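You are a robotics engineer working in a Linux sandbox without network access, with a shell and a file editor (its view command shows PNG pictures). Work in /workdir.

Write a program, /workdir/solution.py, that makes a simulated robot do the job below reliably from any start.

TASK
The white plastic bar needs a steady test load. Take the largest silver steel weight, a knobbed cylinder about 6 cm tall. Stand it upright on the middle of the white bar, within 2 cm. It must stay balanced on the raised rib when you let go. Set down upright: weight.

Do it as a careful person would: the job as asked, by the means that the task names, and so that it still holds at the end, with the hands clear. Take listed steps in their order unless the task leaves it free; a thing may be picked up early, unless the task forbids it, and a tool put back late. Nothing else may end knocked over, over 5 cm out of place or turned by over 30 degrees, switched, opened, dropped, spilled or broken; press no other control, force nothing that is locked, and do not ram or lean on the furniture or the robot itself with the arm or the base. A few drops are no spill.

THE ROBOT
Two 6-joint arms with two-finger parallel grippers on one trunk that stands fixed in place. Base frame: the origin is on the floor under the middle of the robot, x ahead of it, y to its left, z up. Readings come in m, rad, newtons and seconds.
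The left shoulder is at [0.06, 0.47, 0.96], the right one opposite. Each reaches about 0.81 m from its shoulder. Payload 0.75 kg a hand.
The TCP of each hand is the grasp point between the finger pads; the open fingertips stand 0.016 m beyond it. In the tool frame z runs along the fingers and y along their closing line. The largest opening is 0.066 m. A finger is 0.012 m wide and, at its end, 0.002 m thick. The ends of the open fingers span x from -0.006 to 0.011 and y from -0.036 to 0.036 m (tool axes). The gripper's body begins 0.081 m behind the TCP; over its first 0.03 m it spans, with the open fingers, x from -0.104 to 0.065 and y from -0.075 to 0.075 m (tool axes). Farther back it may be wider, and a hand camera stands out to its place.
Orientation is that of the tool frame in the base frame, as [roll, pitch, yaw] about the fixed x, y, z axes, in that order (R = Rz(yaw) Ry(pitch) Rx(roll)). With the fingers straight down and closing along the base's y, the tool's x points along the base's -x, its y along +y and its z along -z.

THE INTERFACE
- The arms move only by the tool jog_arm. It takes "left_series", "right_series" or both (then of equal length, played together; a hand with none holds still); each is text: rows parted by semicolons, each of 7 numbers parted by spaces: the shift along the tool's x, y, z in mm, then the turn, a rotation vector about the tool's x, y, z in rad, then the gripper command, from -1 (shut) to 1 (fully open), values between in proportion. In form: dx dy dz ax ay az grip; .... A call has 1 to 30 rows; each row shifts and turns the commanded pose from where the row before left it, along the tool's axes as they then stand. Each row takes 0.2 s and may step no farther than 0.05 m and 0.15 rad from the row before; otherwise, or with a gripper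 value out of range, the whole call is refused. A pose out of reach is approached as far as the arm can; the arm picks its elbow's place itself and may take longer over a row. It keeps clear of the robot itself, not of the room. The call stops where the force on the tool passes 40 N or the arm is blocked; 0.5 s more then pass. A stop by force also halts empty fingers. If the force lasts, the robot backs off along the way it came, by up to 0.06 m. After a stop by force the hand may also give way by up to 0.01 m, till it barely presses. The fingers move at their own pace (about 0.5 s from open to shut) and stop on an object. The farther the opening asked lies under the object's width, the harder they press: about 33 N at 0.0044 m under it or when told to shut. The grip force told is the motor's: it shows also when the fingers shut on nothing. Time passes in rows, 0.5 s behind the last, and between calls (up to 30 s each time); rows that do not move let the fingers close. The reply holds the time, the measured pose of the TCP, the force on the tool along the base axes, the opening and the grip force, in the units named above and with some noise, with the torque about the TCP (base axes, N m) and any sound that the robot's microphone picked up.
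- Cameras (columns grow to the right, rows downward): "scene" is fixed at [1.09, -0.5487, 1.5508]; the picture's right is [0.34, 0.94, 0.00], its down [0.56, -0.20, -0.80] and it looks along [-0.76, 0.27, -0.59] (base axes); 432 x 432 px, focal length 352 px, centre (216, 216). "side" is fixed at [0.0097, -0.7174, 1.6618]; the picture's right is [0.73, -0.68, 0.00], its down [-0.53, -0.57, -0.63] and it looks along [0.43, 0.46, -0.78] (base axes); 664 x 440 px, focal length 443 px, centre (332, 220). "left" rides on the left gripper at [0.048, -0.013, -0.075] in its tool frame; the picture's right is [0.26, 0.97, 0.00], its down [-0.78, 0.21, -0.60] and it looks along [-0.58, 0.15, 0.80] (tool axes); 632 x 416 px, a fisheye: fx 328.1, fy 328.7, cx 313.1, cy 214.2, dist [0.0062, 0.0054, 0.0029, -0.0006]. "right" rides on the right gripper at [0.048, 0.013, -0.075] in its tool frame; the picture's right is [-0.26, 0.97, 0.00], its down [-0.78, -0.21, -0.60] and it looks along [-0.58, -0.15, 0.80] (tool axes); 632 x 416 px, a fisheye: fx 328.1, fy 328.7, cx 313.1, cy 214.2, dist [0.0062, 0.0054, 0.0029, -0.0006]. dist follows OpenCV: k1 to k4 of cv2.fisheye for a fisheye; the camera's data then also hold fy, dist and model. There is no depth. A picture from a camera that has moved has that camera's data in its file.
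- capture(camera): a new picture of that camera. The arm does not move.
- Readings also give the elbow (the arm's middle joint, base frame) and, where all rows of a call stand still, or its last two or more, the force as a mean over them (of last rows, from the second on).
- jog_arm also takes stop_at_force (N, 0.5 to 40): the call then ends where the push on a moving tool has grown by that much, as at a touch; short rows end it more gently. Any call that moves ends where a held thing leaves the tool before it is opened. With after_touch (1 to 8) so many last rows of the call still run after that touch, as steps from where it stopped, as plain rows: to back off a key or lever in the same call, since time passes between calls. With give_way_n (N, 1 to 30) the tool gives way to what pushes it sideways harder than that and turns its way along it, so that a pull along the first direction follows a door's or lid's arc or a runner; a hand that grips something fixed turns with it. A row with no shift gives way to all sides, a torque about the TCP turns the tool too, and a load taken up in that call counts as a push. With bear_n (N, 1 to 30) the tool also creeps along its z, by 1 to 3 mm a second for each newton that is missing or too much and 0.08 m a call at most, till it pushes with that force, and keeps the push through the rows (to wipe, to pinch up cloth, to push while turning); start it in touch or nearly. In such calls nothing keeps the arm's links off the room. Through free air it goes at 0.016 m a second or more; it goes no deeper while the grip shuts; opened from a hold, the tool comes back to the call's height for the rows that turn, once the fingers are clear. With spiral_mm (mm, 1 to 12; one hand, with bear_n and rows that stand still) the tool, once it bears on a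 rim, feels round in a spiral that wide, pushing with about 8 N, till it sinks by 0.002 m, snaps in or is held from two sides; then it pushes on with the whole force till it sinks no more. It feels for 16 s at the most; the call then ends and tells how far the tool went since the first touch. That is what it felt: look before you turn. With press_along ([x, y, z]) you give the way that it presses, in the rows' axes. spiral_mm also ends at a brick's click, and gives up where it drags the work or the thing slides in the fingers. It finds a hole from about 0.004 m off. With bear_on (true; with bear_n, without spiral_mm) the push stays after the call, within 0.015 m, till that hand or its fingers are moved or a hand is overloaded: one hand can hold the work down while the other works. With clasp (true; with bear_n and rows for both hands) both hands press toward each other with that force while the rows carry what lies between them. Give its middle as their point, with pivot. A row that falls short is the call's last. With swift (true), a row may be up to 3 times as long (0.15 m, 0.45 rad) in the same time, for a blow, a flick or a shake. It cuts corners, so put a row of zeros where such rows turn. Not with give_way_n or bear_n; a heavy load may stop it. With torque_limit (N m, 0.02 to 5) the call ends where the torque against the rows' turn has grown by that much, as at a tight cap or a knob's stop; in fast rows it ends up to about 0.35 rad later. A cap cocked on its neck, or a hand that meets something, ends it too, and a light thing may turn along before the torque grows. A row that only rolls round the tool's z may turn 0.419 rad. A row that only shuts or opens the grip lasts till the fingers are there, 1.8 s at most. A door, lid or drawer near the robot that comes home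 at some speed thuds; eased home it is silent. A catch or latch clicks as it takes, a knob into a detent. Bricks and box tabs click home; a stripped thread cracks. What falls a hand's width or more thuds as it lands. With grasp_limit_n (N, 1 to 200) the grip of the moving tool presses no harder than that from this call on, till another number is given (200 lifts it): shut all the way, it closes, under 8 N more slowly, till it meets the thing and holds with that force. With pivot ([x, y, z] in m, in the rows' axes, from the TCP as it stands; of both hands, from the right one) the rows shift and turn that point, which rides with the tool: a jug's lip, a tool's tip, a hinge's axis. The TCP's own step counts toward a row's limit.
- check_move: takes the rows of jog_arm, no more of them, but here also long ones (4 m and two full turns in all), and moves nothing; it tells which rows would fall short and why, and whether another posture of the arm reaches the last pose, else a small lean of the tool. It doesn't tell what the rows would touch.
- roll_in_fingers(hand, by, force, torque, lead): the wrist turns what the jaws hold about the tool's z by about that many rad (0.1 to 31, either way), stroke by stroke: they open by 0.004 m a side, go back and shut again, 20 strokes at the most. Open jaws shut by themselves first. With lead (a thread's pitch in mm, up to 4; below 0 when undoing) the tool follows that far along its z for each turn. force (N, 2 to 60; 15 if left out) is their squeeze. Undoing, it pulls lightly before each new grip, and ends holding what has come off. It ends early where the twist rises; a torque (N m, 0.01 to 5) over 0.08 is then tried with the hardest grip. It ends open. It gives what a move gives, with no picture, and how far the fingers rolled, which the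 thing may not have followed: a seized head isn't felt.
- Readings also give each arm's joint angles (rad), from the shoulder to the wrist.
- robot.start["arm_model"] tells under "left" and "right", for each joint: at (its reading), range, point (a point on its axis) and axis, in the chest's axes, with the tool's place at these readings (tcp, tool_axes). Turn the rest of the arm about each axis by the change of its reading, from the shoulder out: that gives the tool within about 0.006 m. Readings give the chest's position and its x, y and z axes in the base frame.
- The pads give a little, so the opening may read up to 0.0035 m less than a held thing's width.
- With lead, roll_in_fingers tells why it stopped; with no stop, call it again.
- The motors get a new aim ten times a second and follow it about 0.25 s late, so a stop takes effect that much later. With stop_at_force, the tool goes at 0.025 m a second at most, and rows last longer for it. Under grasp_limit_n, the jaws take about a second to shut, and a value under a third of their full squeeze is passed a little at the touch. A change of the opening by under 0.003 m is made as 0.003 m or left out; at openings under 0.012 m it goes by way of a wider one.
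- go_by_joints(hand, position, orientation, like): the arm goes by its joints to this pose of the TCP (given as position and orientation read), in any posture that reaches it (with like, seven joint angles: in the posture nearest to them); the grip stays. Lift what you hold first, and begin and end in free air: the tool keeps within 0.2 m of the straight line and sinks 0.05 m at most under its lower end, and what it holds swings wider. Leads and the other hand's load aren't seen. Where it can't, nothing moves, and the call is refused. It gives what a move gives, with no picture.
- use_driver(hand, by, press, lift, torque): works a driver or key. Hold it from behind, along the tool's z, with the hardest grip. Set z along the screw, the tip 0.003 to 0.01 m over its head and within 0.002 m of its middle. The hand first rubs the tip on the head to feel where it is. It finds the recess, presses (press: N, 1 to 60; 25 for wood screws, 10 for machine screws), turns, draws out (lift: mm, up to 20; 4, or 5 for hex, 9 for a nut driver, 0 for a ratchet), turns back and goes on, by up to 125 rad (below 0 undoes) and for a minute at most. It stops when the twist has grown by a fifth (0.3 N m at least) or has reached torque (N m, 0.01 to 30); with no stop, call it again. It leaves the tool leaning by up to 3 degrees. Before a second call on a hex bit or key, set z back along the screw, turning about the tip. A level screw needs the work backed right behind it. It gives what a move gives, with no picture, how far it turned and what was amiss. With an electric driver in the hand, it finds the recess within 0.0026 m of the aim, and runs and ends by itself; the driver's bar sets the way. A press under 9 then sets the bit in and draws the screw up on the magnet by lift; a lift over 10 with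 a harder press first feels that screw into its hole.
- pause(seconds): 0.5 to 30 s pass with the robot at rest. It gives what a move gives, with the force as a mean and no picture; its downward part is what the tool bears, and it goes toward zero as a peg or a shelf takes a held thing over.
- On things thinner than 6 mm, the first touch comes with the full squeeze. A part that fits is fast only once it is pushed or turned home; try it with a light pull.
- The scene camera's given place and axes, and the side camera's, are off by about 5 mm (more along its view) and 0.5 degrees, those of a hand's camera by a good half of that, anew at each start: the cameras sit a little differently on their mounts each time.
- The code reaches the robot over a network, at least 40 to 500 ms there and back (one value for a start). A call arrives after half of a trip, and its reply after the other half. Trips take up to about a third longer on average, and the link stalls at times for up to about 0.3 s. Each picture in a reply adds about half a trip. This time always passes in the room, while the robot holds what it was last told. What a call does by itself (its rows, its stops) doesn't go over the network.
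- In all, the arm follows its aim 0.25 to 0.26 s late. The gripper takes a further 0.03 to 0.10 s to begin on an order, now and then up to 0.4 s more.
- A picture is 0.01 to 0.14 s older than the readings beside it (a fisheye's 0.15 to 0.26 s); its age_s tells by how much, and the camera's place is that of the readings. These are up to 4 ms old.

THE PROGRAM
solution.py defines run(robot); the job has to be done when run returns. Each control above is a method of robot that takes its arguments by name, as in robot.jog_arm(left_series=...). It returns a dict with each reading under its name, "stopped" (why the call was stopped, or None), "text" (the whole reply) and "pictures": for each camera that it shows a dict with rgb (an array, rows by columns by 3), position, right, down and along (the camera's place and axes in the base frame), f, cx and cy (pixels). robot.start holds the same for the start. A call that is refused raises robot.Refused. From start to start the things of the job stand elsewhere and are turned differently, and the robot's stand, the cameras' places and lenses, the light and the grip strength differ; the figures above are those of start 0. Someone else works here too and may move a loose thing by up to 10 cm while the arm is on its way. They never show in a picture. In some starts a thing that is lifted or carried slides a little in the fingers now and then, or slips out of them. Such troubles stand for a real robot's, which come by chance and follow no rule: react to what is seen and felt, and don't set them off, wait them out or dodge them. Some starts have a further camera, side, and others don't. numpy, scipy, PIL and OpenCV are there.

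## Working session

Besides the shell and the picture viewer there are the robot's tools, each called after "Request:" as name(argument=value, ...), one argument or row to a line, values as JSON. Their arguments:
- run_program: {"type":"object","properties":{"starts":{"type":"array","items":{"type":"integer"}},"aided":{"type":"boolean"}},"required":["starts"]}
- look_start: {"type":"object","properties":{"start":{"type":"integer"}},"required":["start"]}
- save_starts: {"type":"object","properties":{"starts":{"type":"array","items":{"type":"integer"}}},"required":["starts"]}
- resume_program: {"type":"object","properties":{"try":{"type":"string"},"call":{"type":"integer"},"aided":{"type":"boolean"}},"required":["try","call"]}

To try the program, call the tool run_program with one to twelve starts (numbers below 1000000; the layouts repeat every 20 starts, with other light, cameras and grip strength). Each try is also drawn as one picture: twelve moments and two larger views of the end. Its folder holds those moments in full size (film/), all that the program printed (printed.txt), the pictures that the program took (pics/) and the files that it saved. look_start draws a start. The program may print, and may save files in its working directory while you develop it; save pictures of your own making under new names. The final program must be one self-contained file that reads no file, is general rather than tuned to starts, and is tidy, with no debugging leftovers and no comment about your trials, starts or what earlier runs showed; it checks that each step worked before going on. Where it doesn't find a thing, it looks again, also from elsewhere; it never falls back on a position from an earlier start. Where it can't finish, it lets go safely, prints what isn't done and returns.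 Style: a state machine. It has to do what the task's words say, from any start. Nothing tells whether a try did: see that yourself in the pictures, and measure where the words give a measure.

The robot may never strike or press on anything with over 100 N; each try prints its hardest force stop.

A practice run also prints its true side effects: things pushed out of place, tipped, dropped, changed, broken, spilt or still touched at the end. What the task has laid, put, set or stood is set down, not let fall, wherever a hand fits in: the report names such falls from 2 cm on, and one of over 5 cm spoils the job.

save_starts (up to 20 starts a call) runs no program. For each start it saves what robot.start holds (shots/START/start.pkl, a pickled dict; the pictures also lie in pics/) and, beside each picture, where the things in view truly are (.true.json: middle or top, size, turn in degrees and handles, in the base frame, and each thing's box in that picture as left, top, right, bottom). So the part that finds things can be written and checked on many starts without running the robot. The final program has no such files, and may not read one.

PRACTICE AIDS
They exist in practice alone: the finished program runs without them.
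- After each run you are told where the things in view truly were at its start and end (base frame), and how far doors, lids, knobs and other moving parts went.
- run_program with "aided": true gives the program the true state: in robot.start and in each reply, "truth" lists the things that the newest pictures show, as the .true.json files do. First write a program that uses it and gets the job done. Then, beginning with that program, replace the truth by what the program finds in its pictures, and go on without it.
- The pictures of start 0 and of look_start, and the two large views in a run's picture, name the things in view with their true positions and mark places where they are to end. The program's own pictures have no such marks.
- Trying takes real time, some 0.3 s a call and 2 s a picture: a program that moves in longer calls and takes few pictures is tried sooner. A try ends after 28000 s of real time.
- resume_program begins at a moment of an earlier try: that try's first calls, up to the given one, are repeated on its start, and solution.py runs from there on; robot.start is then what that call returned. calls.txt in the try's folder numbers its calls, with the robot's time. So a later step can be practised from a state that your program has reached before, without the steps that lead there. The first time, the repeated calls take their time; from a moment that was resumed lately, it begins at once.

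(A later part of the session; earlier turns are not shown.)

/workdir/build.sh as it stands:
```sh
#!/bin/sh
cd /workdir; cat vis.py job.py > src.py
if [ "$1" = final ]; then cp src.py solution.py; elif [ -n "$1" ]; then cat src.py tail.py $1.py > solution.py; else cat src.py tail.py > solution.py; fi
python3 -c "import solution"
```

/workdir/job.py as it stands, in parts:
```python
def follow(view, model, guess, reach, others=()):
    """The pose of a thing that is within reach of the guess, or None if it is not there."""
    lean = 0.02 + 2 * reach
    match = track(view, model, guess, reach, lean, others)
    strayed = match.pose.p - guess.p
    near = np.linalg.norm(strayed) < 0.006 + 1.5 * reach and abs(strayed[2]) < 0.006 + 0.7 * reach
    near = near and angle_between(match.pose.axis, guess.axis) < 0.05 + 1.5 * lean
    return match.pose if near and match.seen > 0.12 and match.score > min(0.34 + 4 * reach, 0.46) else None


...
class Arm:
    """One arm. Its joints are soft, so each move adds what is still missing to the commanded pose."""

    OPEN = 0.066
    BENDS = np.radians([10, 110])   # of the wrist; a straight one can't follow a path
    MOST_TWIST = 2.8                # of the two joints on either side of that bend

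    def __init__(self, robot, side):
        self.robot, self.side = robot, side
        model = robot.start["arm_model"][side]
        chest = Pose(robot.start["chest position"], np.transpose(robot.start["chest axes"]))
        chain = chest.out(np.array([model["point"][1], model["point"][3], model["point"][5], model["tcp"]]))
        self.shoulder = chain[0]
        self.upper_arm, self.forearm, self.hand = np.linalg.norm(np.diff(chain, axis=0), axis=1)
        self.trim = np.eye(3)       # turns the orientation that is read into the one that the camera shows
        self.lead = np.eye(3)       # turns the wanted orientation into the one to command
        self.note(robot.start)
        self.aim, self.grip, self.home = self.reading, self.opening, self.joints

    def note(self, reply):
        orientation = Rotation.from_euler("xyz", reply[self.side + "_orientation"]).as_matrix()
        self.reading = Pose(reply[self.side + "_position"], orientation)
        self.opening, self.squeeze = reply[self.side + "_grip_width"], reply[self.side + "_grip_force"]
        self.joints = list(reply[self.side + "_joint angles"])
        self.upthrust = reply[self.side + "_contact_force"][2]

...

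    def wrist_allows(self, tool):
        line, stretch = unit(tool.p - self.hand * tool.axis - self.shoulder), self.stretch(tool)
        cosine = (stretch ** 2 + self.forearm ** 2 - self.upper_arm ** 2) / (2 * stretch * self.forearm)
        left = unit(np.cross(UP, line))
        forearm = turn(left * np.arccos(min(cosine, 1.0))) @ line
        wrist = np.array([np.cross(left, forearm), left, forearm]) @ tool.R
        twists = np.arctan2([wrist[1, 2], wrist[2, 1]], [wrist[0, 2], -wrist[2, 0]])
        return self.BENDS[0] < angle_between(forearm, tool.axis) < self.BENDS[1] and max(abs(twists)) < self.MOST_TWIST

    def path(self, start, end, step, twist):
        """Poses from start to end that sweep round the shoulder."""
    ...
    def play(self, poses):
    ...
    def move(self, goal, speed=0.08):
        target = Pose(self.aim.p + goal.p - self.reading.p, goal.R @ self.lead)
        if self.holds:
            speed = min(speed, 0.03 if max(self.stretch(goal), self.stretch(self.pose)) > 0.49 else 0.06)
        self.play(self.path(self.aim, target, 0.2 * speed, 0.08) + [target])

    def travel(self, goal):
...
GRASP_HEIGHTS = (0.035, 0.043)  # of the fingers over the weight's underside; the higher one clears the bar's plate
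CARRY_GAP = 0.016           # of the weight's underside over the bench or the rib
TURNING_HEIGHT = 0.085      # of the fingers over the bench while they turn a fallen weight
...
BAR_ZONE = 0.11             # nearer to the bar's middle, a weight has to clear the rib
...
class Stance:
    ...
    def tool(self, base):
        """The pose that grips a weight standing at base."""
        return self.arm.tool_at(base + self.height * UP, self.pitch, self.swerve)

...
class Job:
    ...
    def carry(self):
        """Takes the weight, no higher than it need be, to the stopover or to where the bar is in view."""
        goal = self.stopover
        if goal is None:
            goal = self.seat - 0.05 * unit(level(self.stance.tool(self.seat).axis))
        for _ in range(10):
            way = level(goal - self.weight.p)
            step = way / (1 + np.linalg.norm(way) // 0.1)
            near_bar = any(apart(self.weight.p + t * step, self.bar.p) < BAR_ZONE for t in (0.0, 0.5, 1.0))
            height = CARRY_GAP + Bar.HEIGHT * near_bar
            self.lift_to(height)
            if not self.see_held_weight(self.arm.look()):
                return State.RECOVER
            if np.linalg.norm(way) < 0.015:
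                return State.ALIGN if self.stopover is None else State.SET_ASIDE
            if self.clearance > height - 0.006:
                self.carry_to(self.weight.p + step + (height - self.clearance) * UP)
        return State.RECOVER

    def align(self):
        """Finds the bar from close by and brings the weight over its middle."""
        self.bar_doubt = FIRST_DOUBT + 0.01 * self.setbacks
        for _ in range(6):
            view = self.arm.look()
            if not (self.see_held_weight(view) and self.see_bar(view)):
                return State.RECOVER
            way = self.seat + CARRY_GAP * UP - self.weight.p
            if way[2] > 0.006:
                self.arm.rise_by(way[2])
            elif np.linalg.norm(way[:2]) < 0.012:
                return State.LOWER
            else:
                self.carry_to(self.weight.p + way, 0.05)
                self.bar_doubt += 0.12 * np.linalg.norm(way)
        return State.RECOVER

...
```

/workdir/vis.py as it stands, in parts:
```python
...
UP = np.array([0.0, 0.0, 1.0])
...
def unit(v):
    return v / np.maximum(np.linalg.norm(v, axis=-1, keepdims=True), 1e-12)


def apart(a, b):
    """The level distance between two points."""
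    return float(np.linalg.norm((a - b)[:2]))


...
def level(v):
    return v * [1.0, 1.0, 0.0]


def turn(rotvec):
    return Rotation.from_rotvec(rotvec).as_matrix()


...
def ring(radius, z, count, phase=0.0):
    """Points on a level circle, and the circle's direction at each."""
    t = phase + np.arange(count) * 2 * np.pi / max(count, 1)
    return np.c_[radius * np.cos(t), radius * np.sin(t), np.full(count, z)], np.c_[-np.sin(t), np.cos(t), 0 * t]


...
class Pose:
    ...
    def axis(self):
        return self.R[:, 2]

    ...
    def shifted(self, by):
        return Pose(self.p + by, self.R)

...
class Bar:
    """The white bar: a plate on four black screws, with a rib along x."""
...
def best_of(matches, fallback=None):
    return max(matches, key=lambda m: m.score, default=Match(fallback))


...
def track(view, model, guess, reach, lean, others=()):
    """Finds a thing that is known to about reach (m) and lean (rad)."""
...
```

```bash
cd /workdir && export OMP_NUM_THREADS=1 && for r in runs/01[289]*; do grep -A5 'carry -> State.ALIGN' $r/out.txt | grep 'track Bar' | head -1 | sed 's/.*score//' ; done; python3 - <<'E'
def edit(f,pairs):
    s=open(f).read()
    for a,b in pairs:
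        assert s.count(a)==1,(s.count(a),a); s=s.replace(a,b)
    open(f,'w').write(s)
edit('job.py',[('''    match = track(view, model, guess, reach, lean, others)
    strayed''','''    if reach < 0.012:
        match = track(view, model, guess, reach, lean, others)
    else:
        starts = [guess] + [guess.shifted(by) for by in ring(0.6 * reach, 0.0, 4, np.pi / 4)[0]]
        match = best_of(track(view, model, start, 0.6 * reach, lean, others) for start in starts)
    strayed'''),
('''    MOST_TWIST = 2.8                # of the two joints on either side of that bend
''','''    MOST_TWIST = 2.8                # of the two joints on either side of that bend
    PLAY = 0.03                     # at the least, by which the shoulder lags when it turns back
'''),
('''        self.note(robot.start)
''','''        self.tension = 0.0          # the share of the shoulder's play that is taken up toward lifting
        self.note(robot.start)
'''),
('''    def wrist_allows(self, tool):
        line, stretch = unit(tool.p - self.hand * tool.axis - self.shoulder), self.stretch(tool)
        cosine = (stretch ** 2 + self.forearm ** 2 - self.upper_arm ** 2) / (2 * stretch * self.forearm)
        left = unit(np.cross(UP, line))
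        forearm = turn(left * np.arccos(min(cosine, 1.0))) @ line
        wrist =''','''    def links(self, tool):
        """The directions of the upper arm and the forearm at this pose, and of the elbow's axis."""
        line, stretch = unit(tool.p - self.hand * tool.axis - self.shoulder), self.stretch(tool)
        cosine = (stretch ** 2 + self.forearm ** 2 - self.upper_arm ** 2) / (2 * stretch * self.forearm)
        left = unit(np.cross(UP, line))
        forearm = turn(left * np.arccos(min(cosine, 1.0))) @ line
        return unit(stretch * line - self.forearm * forearm), forearm, left

    def wrist_allows(self, tool):
        _, forearm, left = self.links(tool)
        wrist ='''),
('''        if self.holds:
            speed = min(speed, 0.03 if max(self.stretch(goal), self.stretch(self.pose)) > 0.49 else 0.06)
        self.play(self.path(self.aim, target, 0.2 * speed, 0.08) + [target])
''','''        lag, play = self.aim.p[2] - self.reading.p[2], self.PLAY * apart(self.reading.p, self.shoulder)
        take_up = np.zeros(3)
        if self.holds:
            speed = min(speed, 0.03 if max(self.stretch(goal), self.stretch(self.pose)) > 0.49 else 0.06)
            before, after = self.links(self.pose)[0], self.links(goal)[0]
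            if abs(np.arcsin(after[2]) - np.arcsin(before[2])) > 0.01:
                take_up = (int(after[2] > before[2]) - self.tension) * play * UP
        target = target.shifted(take_up)
        self.play(self.path(self.aim.shifted(take_up), target, 0.2 * speed, 0.08) + [target])
        self.tension = np.clip(self.tension + (self.aim.p[2] - self.reading.p[2] - lag) / play, 0, 1)
'''),
('''CARRY_GAP = 0.016 ''','''CARRY_GAP = 0.014 '''),
('''        """Takes the weight, no higher than it need be, to the stopover or to where the bar is in view."""
        goal = self.stopover
        if goal is None:
            goal = self.seat - 0.05 * unit(level(self.stance.tool(self.seat).axis))
        for _ in range(10):
            way = level(goal - self.weight.p)
            step = way / (1 + np.linalg.norm(way) // 0.1)
            near_bar = any(apart(self.weight.p + t * step, self.bar.p) < BAR_ZONE for t in (0.0, 0.5, 1.0))
            height = CARRY_GAP + Bar.HEIGHT * near_bar
''','''        """Takes the weight to the stopover or over the rib, and never higher than it need be."""
        goal = self.seat if self.stopover is None else self.stopover
        for _ in range(14):
            way, room = level(goal - self.weight.p), apart(self.weight.p, self.bar.p) - BAR_ZONE
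            step, height = way / (1 + np.linalg.norm(way) // (BAR_ZONE + 0.025)), CARRY_GAP
            if any(apart(self.weight.p + t * step, self.bar.p) < BAR_ZONE for t in (0.0, 0.5, 1.0)):
                step, height = (room * unit(way), height) if room > 0.02 else (step, height + Bar.HEIGHT)
'''),
('''            elif np.linalg.norm(way[:2]) < 0.012:''','''            elif np.linalg.norm(way[:2]) < 0.02:'''),
])
E
./build.sh
```

```text
 0.76 seen 0.76 shift [-11.6, 1.0, -5.3] turn 0.3
 0.82 seen 0.70 shift [-17.2, 9.4, -5.3] turn 1.9
 0.83 seen 0.64 shift [-15.2, 3.8, -5.7] turn 4.2
 0.79 seen 0.68 shift [16.8, -24.5, 11.9] turn 3.5
 0.88 seen 0.78 shift [-0.3, -3.8, -3.2] turn 3.6
 0.87 seen 0.89 shift [-3.2, 7.7, -1.7] turn 0.9
 0.84 seen 0.60 shift [-11.4, 12.0, 4.1] turn 0.4
 0.84 seen 0.87 shift [-9.1, 8.7, -0.3] turn 0.7
 0.88 seen 0.81 shift [-7.2, -8.9, -5.4] turn 0.5
 0.89 seen 0.79 shift [8.1, -24.2, -6.5] turn 3.4
 0.77 seen 0.75 shift [-5.6, -5.8, -2.9] turn 0.4
 0.83 seen 0.92 shift [9.2, 15.9, 7.1] turn 0.3
 0.88 seen 0.81 shift [-6.6, 4.3, -0.6] turn 0.7
```

Request:
run_program(
  starts=[141,152,156],
  aided=true,
)

```text
start 141: the program ran to its end; ended at 149 s after 87 calls; force stops 0; side effects: none; picture: runs/020_start141/film.png
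truly, at the start (base frame, m): 500 g test weight middle [0.43, -0.12, 0.831], turned -90.0 degrees; white bar middle [0.45, 0.08, 0.818], turned -90.0 degrees; plus jog button middle [0.542, 0.273, 0.856], slid to -0.0 (shut 0.0, open 0.004); meter switch middle [0.563, -0.267, 0.857], turned to 60.0 degrees (shut 0.0, open 60.0); stop knob middle [0.593, 0.249, 0.879], slid to 0.0 (shut 0.0, open 0.008); log button middle [0.537, -0.335, 0.852], slid to -0.0 (shut 0.0, open 0.004); minus jog button middle [0.542, 0.313, 0.856], slid to -0.0 (shut 0.0, open 0.004); tare button middle [0.575, -0.313, 0.852], slid to -0.0 (shut 0.0, open 0.004); clear button middle [0.575, -0.357, 0.852], slid to -0.0 (shut 0.0, open 0.004); rubber tip middle [0.695, -0.175, 0.937], turned -90.0 degrees; unit dial middle [0.563, -0.403, 0.857], turned to -40.0 degrees (shut -40.0, open 40.0); angle dial middle [0.631, 0.307, 0.861], turned to 120.0 degrees (shut -120.0, open 120.0); speed dial middle [0.589, 0.373, 0.861], turned to 40.0 degrees (shut -40.0, open 40.0); touch probe middle [0.695, -0.175, 0.872], turned -90.0 degrees; turntable middle [0.704, 0.0, 0.909], turned to 90.0 degrees (shut 0.0, open 90.0); probe stand middle [0.695, -0.175, 0.827], turned -90.0 degrees
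truly, at the end (base frame, m): 500 g test weight middle [0.45, 0.081, 0.868], turned -78.0 degrees; white bar middle [0.45, 0.08, 0.818], turned -90.0 degrees; unit dial middle [0.563, -0.403, 0.857], turned to -40.0 degrees (shut -40.0, open 40.0); minus jog button middle [0.542, 0.313, 0.856], slid to -0.0 (shut 0.0, open 0.004); speed dial middle [0.589, 0.373, 0.861], turned to 40.0 degrees (shut -40.0, open 40.0); log button middle [0.537, -0.335, 0.852], slid to -0.0 (shut 0.0, open 0.004); 20 g test weight middle [0.54, -0.513, 0.819], turned -90.0 degrees; 50 g test weight middle [0.54, -0.541, 0.822], turned -90.0 degrees; clear button middle [0.575, -0.357, 0.852], slid to -0.0 (shut 0.0, open 0.004); 100 g test weight middle [0.54, -0.575, 0.826], turned -90.0 degrees; thin bar middle [0.55, 0.585, 0.818], turned -87.0 degrees; plus jog button middle [0.542, 0.273, 0.856], slid to -0.0 (shut 0.0, open 0.004); 200 g test weight middle [0.54, -0.615, 0.831], turned -90.0 degrees; weight block middle [0.54, -0.569, 0.808], turned -90.0 degrees; tare button middle [0.575, -0.313, 0.852], slid to -0.0 (shut 0.0, open 0.004); meter switch middle [0.563, -0.267, 0.857], turned to 60.0 degrees (shut 0.0, open 60.0)
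truly, parts that move: plus jog button slides from 0 (shut) to 4 (open) mm: -0 at the start, -0 to -0 on the way, -0 at the end; meter switch turns from 0 (shut) to 60 (open) degrees: 60 at the start, 60 to 60 on the way, 60 at the end; stop knob slides from 0 (shut) to 8 (open) mm: 0 at the start, 0 to 0 on the way, 0 at the end; log button slides from 0 (shut) to 4 (open) mm: -0 at the start, -0 to -0 on the way, -0 at the end; minus jog button slides from 0 (shut) to 4 (open) mm: -0 at the start, -0 to -0 on the way, -0 at the end; tare button slides from 0 (shut) to 4 (open) mm: -0 at the start, -0 to -0 on the way, -0 at the end; clear button slides from 0 (shut) to 4 (open) mm: -0 at the start, -0 to -0 on the way, -0 at the end; unit dial turns from -40 (shut) to 40 (open) degrees: -40 at the start, -40 to -40 on the way, -40 at the end
The weight stands on the middle of the rib.
survey plan(r50/-12) approach grasp carry recover put_back set_aside plan(r50/-12) approach grasp carry align lower release check

start 152: the program ran to its end; ended at 146 s after 96 calls; force stops 0; side effects: none; picture: runs/020_start152/film.png
truly, at the start (base frame, m): 500 g test weight middle [0.48, -0.12, 0.831], turned -90.0 degrees; white bar middle [0.5, 0.08, 0.818], turned -90.0 degrees; plus jog button middle [0.592, 0.273, 0.856], slid to -0.0 (shut 0.0, open 0.004); meter switch middle [0.613, -0.267, 0.857], turned to 60.0 degrees (shut 0.0, open 60.0); stop knob middle [0.643, 0.249, 0.879], slid to 0.0 (shut 0.0, open 0.008); minus jog button middle [0.592, 0.313, 0.856], slid to -0.0 (shut 0.0, open 0.004); log button middle [0.587, -0.335, 0.852], slid to -0.0 (shut 0.0, open 0.004); tare button middle [0.625, -0.313, 0.852], slid to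 -0.0 (shut 0.0, open 0.004); sweep button middle [0.592, 0.357, 0.856], slid to -0.0 (shut 0.0, open 0.004); clear button middle [0.625, -0.357, 0.852], slid to -0.0 (shut 0.0, open 0.004); home button middle [0.592, 0.397, 0.856], slid to -0.0 (shut 0.0, open 0.004); rubber tip middle [0.745, -0.175, 0.937], turned -90.0 degrees; angle dial middle [0.681, 0.307, 0.861], turned to 120.0 degrees (shut -120.0, open 120.0); unit dial middle [0.613, -0.403, 0.857], turned to -40.0 degrees (shut -40.0, open 40.0); speed dial middle [0.639, 0.373, 0.861], turned to 40.0 degrees (shut -40.0, open 40.0); turntable middle [0.754, 0.0, 0.909], turned to 90.0 degrees (shut 0.0, open 90.0)
truly, at the end (base frame, m): 500 g test weight middle [0.5, 0.078, 0.868], turned -50.0 degrees; white bar middle [0.5, 0.08, 0.818], turned -90.0 degrees; go button middle [0.592, 0.437, 0.856], slid to -0.0 (shut 0.0, open 0.004); home button middle [0.592, 0.397, 0.856], slid to -0.0 (shut 0.0, open 0.004); sweep button middle [0.592, 0.357, 0.856], slid to -0.0 (shut 0.0, open 0.004); unit dial middle [0.613, -0.403, 0.857], turned to -40.0 degrees (shut -40.0, open 40.0); drive switch middle [0.639, 0.433, 0.861], turned to 60.0 degrees (shut 0.0, open 60.0); minus jog button middle [0.592, 0.313, 0.856], slid to -0.0 (shut 0.0, open 0.004); 20 g test weight middle [0.59, -0.513, 0.819], turned -90.0 degrees; 50 g test weight middle [0.59, -0.541, 0.822], turned -90.0 degrees; speed dial middle [0.639, 0.373, 0.861], turned to 40.0 degrees (shut -40.0, open 40.0); 100 g test weight middle [0.59, -0.575, 0.826], turned -90.0 degrees; thin bar middle [0.6, 0.585, 0.818], turned -87.0 degrees; 200 g test weight middle [0.59, -0.615, 0.831], turned -90.0 degrees; plus jog button middle [0.592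, 0.273, 0.856], slid to -0.0 (shut 0.0, open 0.004); weight block middle [0.59, -0.569, 0.808], turned -90.0 degrees
truly, parts that move: plus jog button slides from 0 (shut) to 4 (open) mm: -0 at the start, -0 to -0 on the way, -0 at the end; meter switch turns from 0 (shut) to 60 (open) degrees: 60 at the start, 60 to 60 on the way, 60 at the end; stop knob slides from 0 (shut) to 8 (open) mm: 0 at the start, 0 to 0 on the way, 0 at the end; minus jog button slides from 0 (shut) to 4 (open) mm: -0 at the start, -0 to -0 on the way, -0 at the end; log button slides from 0 (shut) to 4 (open) mm: -0 at the start, -0 to -0 on the way, -0 at the end; tare button slides from 0 (shut) to 4 (open) mm: -0 at the start, -0 to -0 on the way, -0 at the end; sweep button slides from 0 (shut) to 4 (open) mm: -0 at the start, -0 to -0 on the way, -0 at the end; clear button slides from 0 (shut) to 4 (open) mm: -0 at the start, -0 to -0 on the way, -0 at the end
The weight stands on the middle of the rib.
survey plan(r30/0 relay) approach grasp carry recover put_back set_aside plan(l50/-12) approach grasp carry align lower release check

start 156: the program ran to its end; ended at 88 s after 55 calls; force stops 0; side effects: none; picture: runs/020_start156/film.png
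truly, at the start (base frame, m): 500 g test weight middle [0.43, -0.07, 0.831], turned -90.0 degrees; white bar middle [0.45, 0.13, 0.818], turned -90.0 degrees; plus jog button middle [0.542, 0.323, 0.856], slid to -0.0 (shut 0.0, open 0.004); meter switch middle [0.563, -0.217, 0.857], turned to 60.0 degrees (shut 0.0, open 60.0); stop knob middle [0.593, 0.299, 0.879], slid to 0.0 (shut 0.0, open 0.008); minus jog button middle [0.542, 0.363, 0.856], slid to -0.0 (shut 0.0, open 0.004); log button middle [0.537, -0.285, 0.852], slid to -0.0 (shut 0.0, open 0.004); sweep button middle [0.542, 0.407, 0.856], slid to -0.0 (shut 0.0, open 0.004); tare button middle [0.575, -0.263, 0.852], slid to -0.0 (shut 0.0, open 0.004); home button middle [0.542, 0.447, 0.856], slid to -0.0 (shut 0.0, open 0.004); angle dial middle [0.631, 0.357, 0.861], turned to 120.0 degrees (shut -120.0, open 120.0); speed dial middle [0.589, 0.423, 0.861], turned to 40.0 degrees (shut -40.0, open 40.0); rubber tip middle [0.695, -0.125, 0.937], turned -90.0 degrees; go button middle [0.542, 0.487, 0.856], slid to -0.0 (shut 0.0, open 0.004); touch probe middle [0.695, -0.125, 0.872], turned -90.0 degrees; turntable middle [0.704, 0.05, 0.909], turned to 90.0 degrees (shut 0.0, open 90.0)
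truly, at the end (base frame, m): 500 g test weight middle [0.451, 0.129, 0.868], turned -79.0 degrees; white bar middle [0.45, 0.13, 0.818], turned -90.0 degrees; go button middle [0.542, 0.487, 0.856], slid to -0.0 (shut 0.0, open 0.004); home button middle [0.542, 0.447, 0.856], slid to -0.0 (shut 0.0, open 0.004); sweep button middle [0.542, 0.407, 0.856], slid to -0.0 (shut 0.0, open 0.004); minus jog button middle [0.542, 0.363, 0.856], slid to -0.0 (shut 0.0, open 0.004); 50 g test weight middle [0.54, -0.491, 0.822], turned -90.0 degrees; 100 g test weight middle [0.54, -0.525, 0.826], turned -90.0 degrees; 20 g test weight middle [0.54, -0.463, 0.819], turned -90.0 degrees; drive switch middle [0.589, 0.483, 0.861], turned to 60.0 degrees (shut 0.0, open 60.0); speed dial middle [0.589, 0.423, 0.861], turned to 40.0 degrees (shut -40.0, open 40.0); 200 g test weight middle [0.54, -0.565, 0.831], turned -90.0 degrees; unit dial middle [0.563, -0.353, 0.857], turned to -40.0 degrees (shut -40.0, open 40.0); plus jog button middle [0.542, 0.323, 0.856], slid to -0.0 (shut 0.0, open 0.004); weight block middle [0.54, -0.519, 0.808], turned -90.0 degrees; stop knob middle [0.593, 0.299, 0.879], slid to 0.0 (shut 0.0, open 0.008)
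truly, parts that move: plus jog button slides from 0 (shut) to 4 (open) mm: -0 at the start, -0 to -0 on the way, -0 at the end; meter switch turns from 0 (shut) to 60 (open) degrees: 60 at the start, 60 to 60 on the way, 60 at the end; stop knob slides from 0 (shut) to 8 (open) mm: 0 at the start, 0 to 0 on the way, 0 at the end; minus jog button slides from 0 (shut) to 4 (open) mm: -0 at the start, -0 to -0 on the way, -0 at the end; log button slides from 0 (shut) to 4 (open) mm: -0 at the start, -0 to -0 on the way, -0 at the end; sweep button slides from 0 (shut) to 4 (open) mm: -0 at the start, -0 to -0 on the way, -0 at the end; tare button slides from 0 (shut) to 4 (open) mm: -0 at the start, -0 to -0 on the way, -0 at the end; home button slides from 0 (shut) to 4 (open) mm: -0 at the start, -0 to -0 on the way, -0 at the end
The weight stands on the middle of the rib.
survey plan(l50/-12) approach grasp carry align lower release check
```

```bash
cd /workdir && for r in 141 152 156; do echo == $r; python3 lg.py 020_start$r | awk '/grasp -> State.CARRY/{p=1} p{print} /set_aside ->|lower ->/{p=0}' | cut -c1-175; done; grep -h ' w 0.0[23]' runs/020_start141/out.txt | sed 's/.* w //' | cut -c1-6 | tr '\n' ' '
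```

```text
== 141
26 STATE grasp -> State.CARRY
27 r [0.425,-0.104,0.839] miss[-3,-5,-18] lead[5,4,23] rot[-3,2,-0] F[1,4,-14]
28 r [0.427,-0.104,0.866] miss[2,1,8] lead[2,3,15] rot[-2,2,-0] F[1,2,-7] | p12c26 T[-28,-204,-37]0°
29 STATE carry -> State.RECOVER
30 STATE recover -> State.PUT_BACK
31 STATE put_back -> State.SET_ASIDE
32 r [0.43,-0.099,0.866] miss[3,5,13] lead[-1,-2,-6] rot[-1,0,-1] F[-2,-3,5]
33 r [0.432,-0.096,0.867] miss[2,3,12] lead[-3,-5,-18] rot[0,-1,-0] F[-7,-9,14]
34 grip 0.066 -> 0.0659 0.1
35 r [0.428,-0.101,0.859] miss[-3,-4,-21] lead[2,1,14] rot[-2,1,-0] F[2,4,-9]
36 r [0.427,-0.102,0.879] miss[-0,-1,-1] lead[2,2,15] rot[-2,1,-0] F[-2,1,-9]
37 r [0.381,-0.13,0.919] miss[4,4,9] lead[-2,-2,6] rot[-1,1,-0] F[10,11,-6] | p13c33 T[-22,-197,-37]0° W.66~4 W.66~13 W.66~11 W.66~6 W.66~13
38 STATE set_aside -> State.PLAN
52 STATE grasp -> State.CARRY
53 r [0.423,-0.102,0.841] miss[-2,-4,-17] lead[4,2,22] rot[-2,2,-0] F[2,6,-16]
54 r [0.422,-0.104,0.857] miss[-0,-2,-1] lead[4,4,23] rot[-2,2,-0] F[1,4,-16] | p21c54 T[-27,-200,-19]2° W.67~1 h[1,1,0]
55 r [0.436,-0.039,0.859] miss[3,0,5] lead[2,4,3] rot[-1,0,-1] F[-9,-11,1]
56 r [0.433,-0.04,0.884] miss[-3,-1,-11] lead[5,5,31] rot[-3,2,-0] F[1,1,-13]
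57 r [0.433,-0.039,0.894] miss[0,1,-0] lead[4,4,32] rot[-3,2,-0] F[1,2,-14] | p22c58 T[-15,-132,21]2° W.70~1 h[2,1,0]
58 r [0.456,0.076,0.897] miss[5,0,5] lead[-1,3,9] rot[-1,0,-1] F[-9,-18,-2] | p23c60 T[10,-16,25]1° W.64~0 h[2,1,0]
59 STATE carry -> State.ALIGN
60  | p24c61 T[10,-16,26]1° W.64~0 h[2,1,0] B.70/.36~20 B.82/.27~24 B.82/.27~2 B.82/.27~25 B.64/.35~19 rel[-17.7,-12.3,24]2.7°
61 r [0.443,0.091,0.886] miss[-0,-1,-1] lead[-0,4,10] rot[2,0,-1] F[-9,-22,-1] | p25c63 T[-2,0,15]1° W.64~0 h[2,0,0] B.82/.46~2 rel[-0.2,1.9,15.1]1.4°
62 STATE align -> State.LOWER
63  | p26c64 T[-2,0,15]1° W.64~0 h[1,1,1] B.80/.46~1 rel[0.1,1.3,14.7]1.3°
64 r [0.445,0.091,0.881] miss[0,0,0] lead[-1,4,8] rot[1,-0,-1] F[-4,-11,1] | p27c66 T[0,0,10]1° W.67~0 h[1,1,0] B.80/.46~1 rel[0.1,0.3,9.8]1.3°
65 r [0.445,0.092,0.879] miss[0,1,2] lead[-1,3,6] rot[1,-0,-1] F[-4,-8,1] | p28c68 T[0,1,8]1° W.67~0 h[1,1,0] B.77/.47~1 rel[1,-0.8,7.2]1.4°
66 r [0.445,0.092,0.879] miss[0,1,2] lead[-2,2,4] rot[1,-0,-1] F[2,4,2] | p29c70 T[0,1,7]2° W.67~0 h[2,1,1] B.81/.47~1 rel[1.4,-0.1,7.3]1.9°
67 r [0.444,0.091,0.876] miss[-0,0,-0] lead[-1,2,4] rot[2,-0,-1] F[3,5,0] | p30c72 T[-1,0,4]2° W.64~0 h[2,1,0] B.79/.48~0 rel[0.5,0.3,4.4]1.7°
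68 r [0.444,0.091,0.875] miss[-1,0,1] lead[-0,1,3] rot[1,-0,-1] F[1,4,0] | p31c74 T[-1,0,3]2° W.65~1 h[2,0,1] B.77/.52~0 rel[0.4,0.5,3.1]1.8°
69 r [0.444,0.091,0.873] miss[-1,-0,-0] lead[0,1,3] rot[1,-0,-1] F[0,3,1] | p32c76 T[-1,0,1]2° W.65~0 h[2,1,0] B.77/.59~0 rel[-0.2,0.8,1]1.8°
70 r [0.444,0.091,0.872] miss[1,0,4] lead[-0,1,-1] rot[2,-0,-1] F[-2,-2,4]
71 STATE lower -> State.RELEASE
== 152
29 STATE grasp -> State.CARRY
30 r [0.478,-0.129,0.838] miss[-5,-5,-17] lead[6,4,26] rot[-2,3,0] F[0,2,-14]
31 r [0.477,-0.13,0.853] miss[-0,-1,-3] lead[7,5,29] rot[-2,3,0] F[0,2,-15] | p15c28 T[-23,-209,-22]2° W.62~0 h[0,-4,0]
32 r [0.4,-0.037,0.874] miss[6,2,22] lead[1,3,7] rot[-1,1,0] F[-8,-12,-6] | p16c30 T[-110,-129,-28]2°
33 STATE carry -> State.RECOVER
34 STATE recover -> State.PUT_BACK
35 STATE put_back -> State.SET_ASIDE
36 r [0.401,-0.034,0.87] miss[1,3,8] lead[-0,0,-1] rot[-0,0,0] F[0,2,1]
37 r [0.403,-0.032,0.865] miss[2,2,7] lead[-2,-2,-8] rot[0,-0,0] F[1,-1,7]
38 r [0.406,-0.028,0.865] miss[3,3,12] lead[-5,-5,-20] rot[2,-1,0] F[0,0,15]
39 grip 0.066 -> 0.066 0.1
40 r [0.4,-0.037,0.854] miss[-4,-7,-23] lead[1,3,15] rot[-1,1,0] F[5,4,-9]
41 r [0.399,-0.038,0.875] miss[-0,-1,-2] lead[2,5,17] rot[-2,1,0] F[1,-0,-9]
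42 r [0.38,-0.062,0.912] miss[4,5,7] lead[-2,-1,11] rot[-1,0,0] F[10,13,-5] | p17c38 T[-107,-124,-37]0° W.64~13 W.27~6 W.64~21 W.64~4 W.64~21
43 STATE set_aside -> State.PLAN
58 STATE grasp -> State.CARRY
59 l [0.397,-0.032,0.839] miss[-3,3,-17] lead[2,-5,23] rot[2,2,-0] F[7,-8,-13]
60 l [0.396,-0.03,0.847] miss[-1,2,-10] lead[3,-7,33] rot[3,2,-0] F[1,-2,-14]
61 l [0.395,-0.03,0.857] miss[-1,-0,0] lead[4,-7,32] rot[3,2,-0] F[-0,-2,-14] | p26c62 T[-111,-117,-20]2° W.68~1 h[1,-1,0]
62 l [0.423,-0.004,0.859] miss[0,-6,6] lead[4,-1,26] rot[2,2,-1] F[14,-15,-15]
63 l [0.423,-0.002,0.893] miss[0,2,-1] lead[3,-3,34] rot[3,2,-0] F[-1,-0,-15] | p27c65 T[-83,-89,16]2° W.68~0 h[1,-1,0]
64 l [0.499,0.077,0.897] miss[-1,-5,8] lead[4,2,26] rot[1,2,-1] F[14,-10,-13] | p28c67 T[-6,-12,20]1° W.68~0 h[1,-1,0]
65 STATE carry -> State.ALIGN
66  | p29c68 T[-6,-12,21]1° W.68~0 h[1,-1,-0] B.76/.36~8 B.77/.36~9 B.68/.35~22 B.46/.46~21 B.77/.36~21 rel[-11.5,5.3,20.7]0.8°
67 STATE align -> State.LOWER
68  | p30c69 T[-5,-11,21]1° W.70~0 h[1,-0,-1] B.77/.36~0 rel[-11.3,5.3,21.2]0.7°
69 l [0.503,0.086,0.894] miss[0,-0,5] lead[4,2,20] rot[1,2,-1] F[15,-10,-9] | p31c71 T[-2,-3,18]1° W.69~1 h[1,-1,-0] B.79/.38~1 rel[-3.2,1.6,18]0.4°
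70 l [0.504,0.089,0.893] miss[-0,-0,6] lead[4,2,14] rot[1,2,-1] F[12,-8,-7] | p32c73 T[-1,-1,16]0° W.70~1 h[2,-1,0] B.77/.39~0 rel[-0.9,0.5,16.6]0.7°
71 l [0.504,0.089,0.893] miss[0,-0,6] lead[4,2,8] rot[1,1,-1] F[9,-6,-4] | p33c75 T[0,0,16]1° W.69~0 h[1,-1,0] B.75/.38~0 rel[-0.5,-0,16.6]1.2°
72 l [0.505,0.09,0.893] miss[1,0,7] lead[3,2,1] rot[0,0,-1] F[4,-2,-0] | p34c77 T[1,0,17]1° W.70~0 h[1,-1,0] B.80/.37~0 rel[0.1,-1.3,17]2.4°
73 l [0.505,0.091,0.891] miss[0,1,5] lead[2,1,-4] rot[-0,0,-1] F[4,-1,1] | p35c79 T[0,0,15]2° W.67~0 h[1,-1,0] B.75/.38~0 rel[0.2,-0.6,15.6]2.6°
74 l [0.503,0.095,0.88] miss[-1,5,-5] lead[4,-3,1] rot[2,2,-0] F[-14,8,0] | p36c81 T[-1,6,4]1° W.68~0 h[1,-1,0] B.70/.57~1 rel[5.4,1.2,4]0.9°
75 l [0.503,0.09,0.877] miss[-1,-1,-1] lead[5,-3,2] rot[2,3,-0] F[-15,10,0] | p37c83 T[-1,1,1]2° W.70~0 h[1,-1,0] B.68/.56~0 rel[0.2,1,1.1]1.2°
76 l [0.504,0.089,0.876] miss[-0,-1,1] lead[5,-2,1] rot[2,3,-0] F[-13,8,2] | p38c85 T[0,0,0]1° W.69~0 h[1,-0,0] B.71/.56~0 rel[0.1,0.2,0.3]0.9°
77 l [0.505,0.088,0.876] miss[1,-1,4] lead[4,-1,-3] rot[1,2,-0] F[-6,6,4]
78 STATE lower -> State.RELEASE
== 156
25 STATE grasp -> State.CARRY
26 l [0.425,-0.066,0.835] miss[-4,4,-18] lead[3,-4,28] rot[2,1,-0] F[9,-10,-14]
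27 l [0.423,-0.063,0.839] miss[-3,2,-13] lead[5,-7,42] rot[3,2,-0] F[5,-8,-16]
28 l [0.422,-0.062,0.851] miss[-0,1,-2] lead[6,-7,44] rot[4,2,-0] F[-0,-1,-15] | p11c25 T[-27,-193,-21]2° W.67~2 h[1,0,-1]
29 l [0.436,0.023,0.863] miss[2,-5,14] lead[4,-2,29] rot[2,2,-1] F[14,-14,-15]
30 l [0.435,0.025,0.896] miss[-0,2,7] lead[4,-5,35] rot[3,3,-0] F[0,-2,-15] | p12c28 T[-14,-105,20]1° W.71~4 h[4,0,2]
31 l [0.456,0.127,0.91] miss[2,-5,20] lead[2,1,22] rot[2,2,-1] F[16,-12,-11] | p13c30 T[7,-3,33]1° W.69~0 h[4,0,2]
32 STATE carry -> State.ALIGN
33  | p14c31 T[7,-3,33]1° W.69~0 h[4,0,2] B.79/.14~6 B.19/.49~22 B.79/.14~12 B.79/.14~13 B.26/.40~9 rel[-0.7,-6.7,34.4]1.9°
34 STATE align -> State.LOWER
35  | p15c32 T[7,-3,33]1° W.69~0 h[4,0,1] B.79/.14~0 rel[-0.5,-6.7,34.5]1.9°
36 l [0.452,0.129,0.906] miss[2,1,8] lead[1,-0,14] rot[0,1,-0] F[11,-9,-7] | p16c34 T[4,-2,30]2° W.69~0 h[4,0,2] B.79/.16~2 rel[-0.9,-4.1,30.1]3.0°
37 l [0.45,0.13,0.903] miss[1,0,9] lead[-0,-1,4] rot[-0,0,-0] F[5,-3,-1] | p17c36 T[2,-1,27]3° W.67~0 h[4,0,2] B.81/.20~2 rel[-1.6,-2.5,26.4]4.4°
38 l [0.449,0.131,0.9] miss[1,0,7] lead[-2,-1,-2] rot[-1,-1,0] F[1,-1,1] | p18c38 T[1,0,23]4° W.69~0 h[4,0,2] B.84/.22~2 rel[-1.8,-2.9,21.7]5.2°
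39 l [0.447,0.133,0.891] miss[-0,0,-0] lead[-2,-1,-2] rot[-1,-1,0] F[1,-1,1] | p19c40 T[-1,2,14]4° W.68~0 h[4,0,2] B.79/.37~3 rel[0,1.5,15.3]4.0°
40 l [0.443,0.134,0.879] miss[-5,1,-5] lead[4,-2,3] rot[3,3,-0] F[-11,8,2] | p20c42 T[-6,3,3]1° W.70~0 h[4,-0,2] B.78/.58~1 rel[2.7,6.4,3.3]0.9°
41 l [0.448,0.132,0.876] miss[0,0,-3] lead[4,-2,1] rot[2,3,-0] F[-11,7,5] | p21c44 T[-1,1,0]1° W.70~0 h[4,0,2] B.74/.55~0 rel[0.5,1.1,0.3]0.7°
42 l [0.451,0.13,0.876] miss[2,-2,4] lead[1,-0,-6] rot[2,2,-0] F[-12,7,8]
43 STATE lower -> State.RELEASE
0.0372 0.029  0.029  0.0289 0.0372 0.0372 0.0372 0.0372 0.0372 0.0372 0.0372 0.0372 0.0372 0.0372 0.0372 0.0372 0.0372 0.0372 
```

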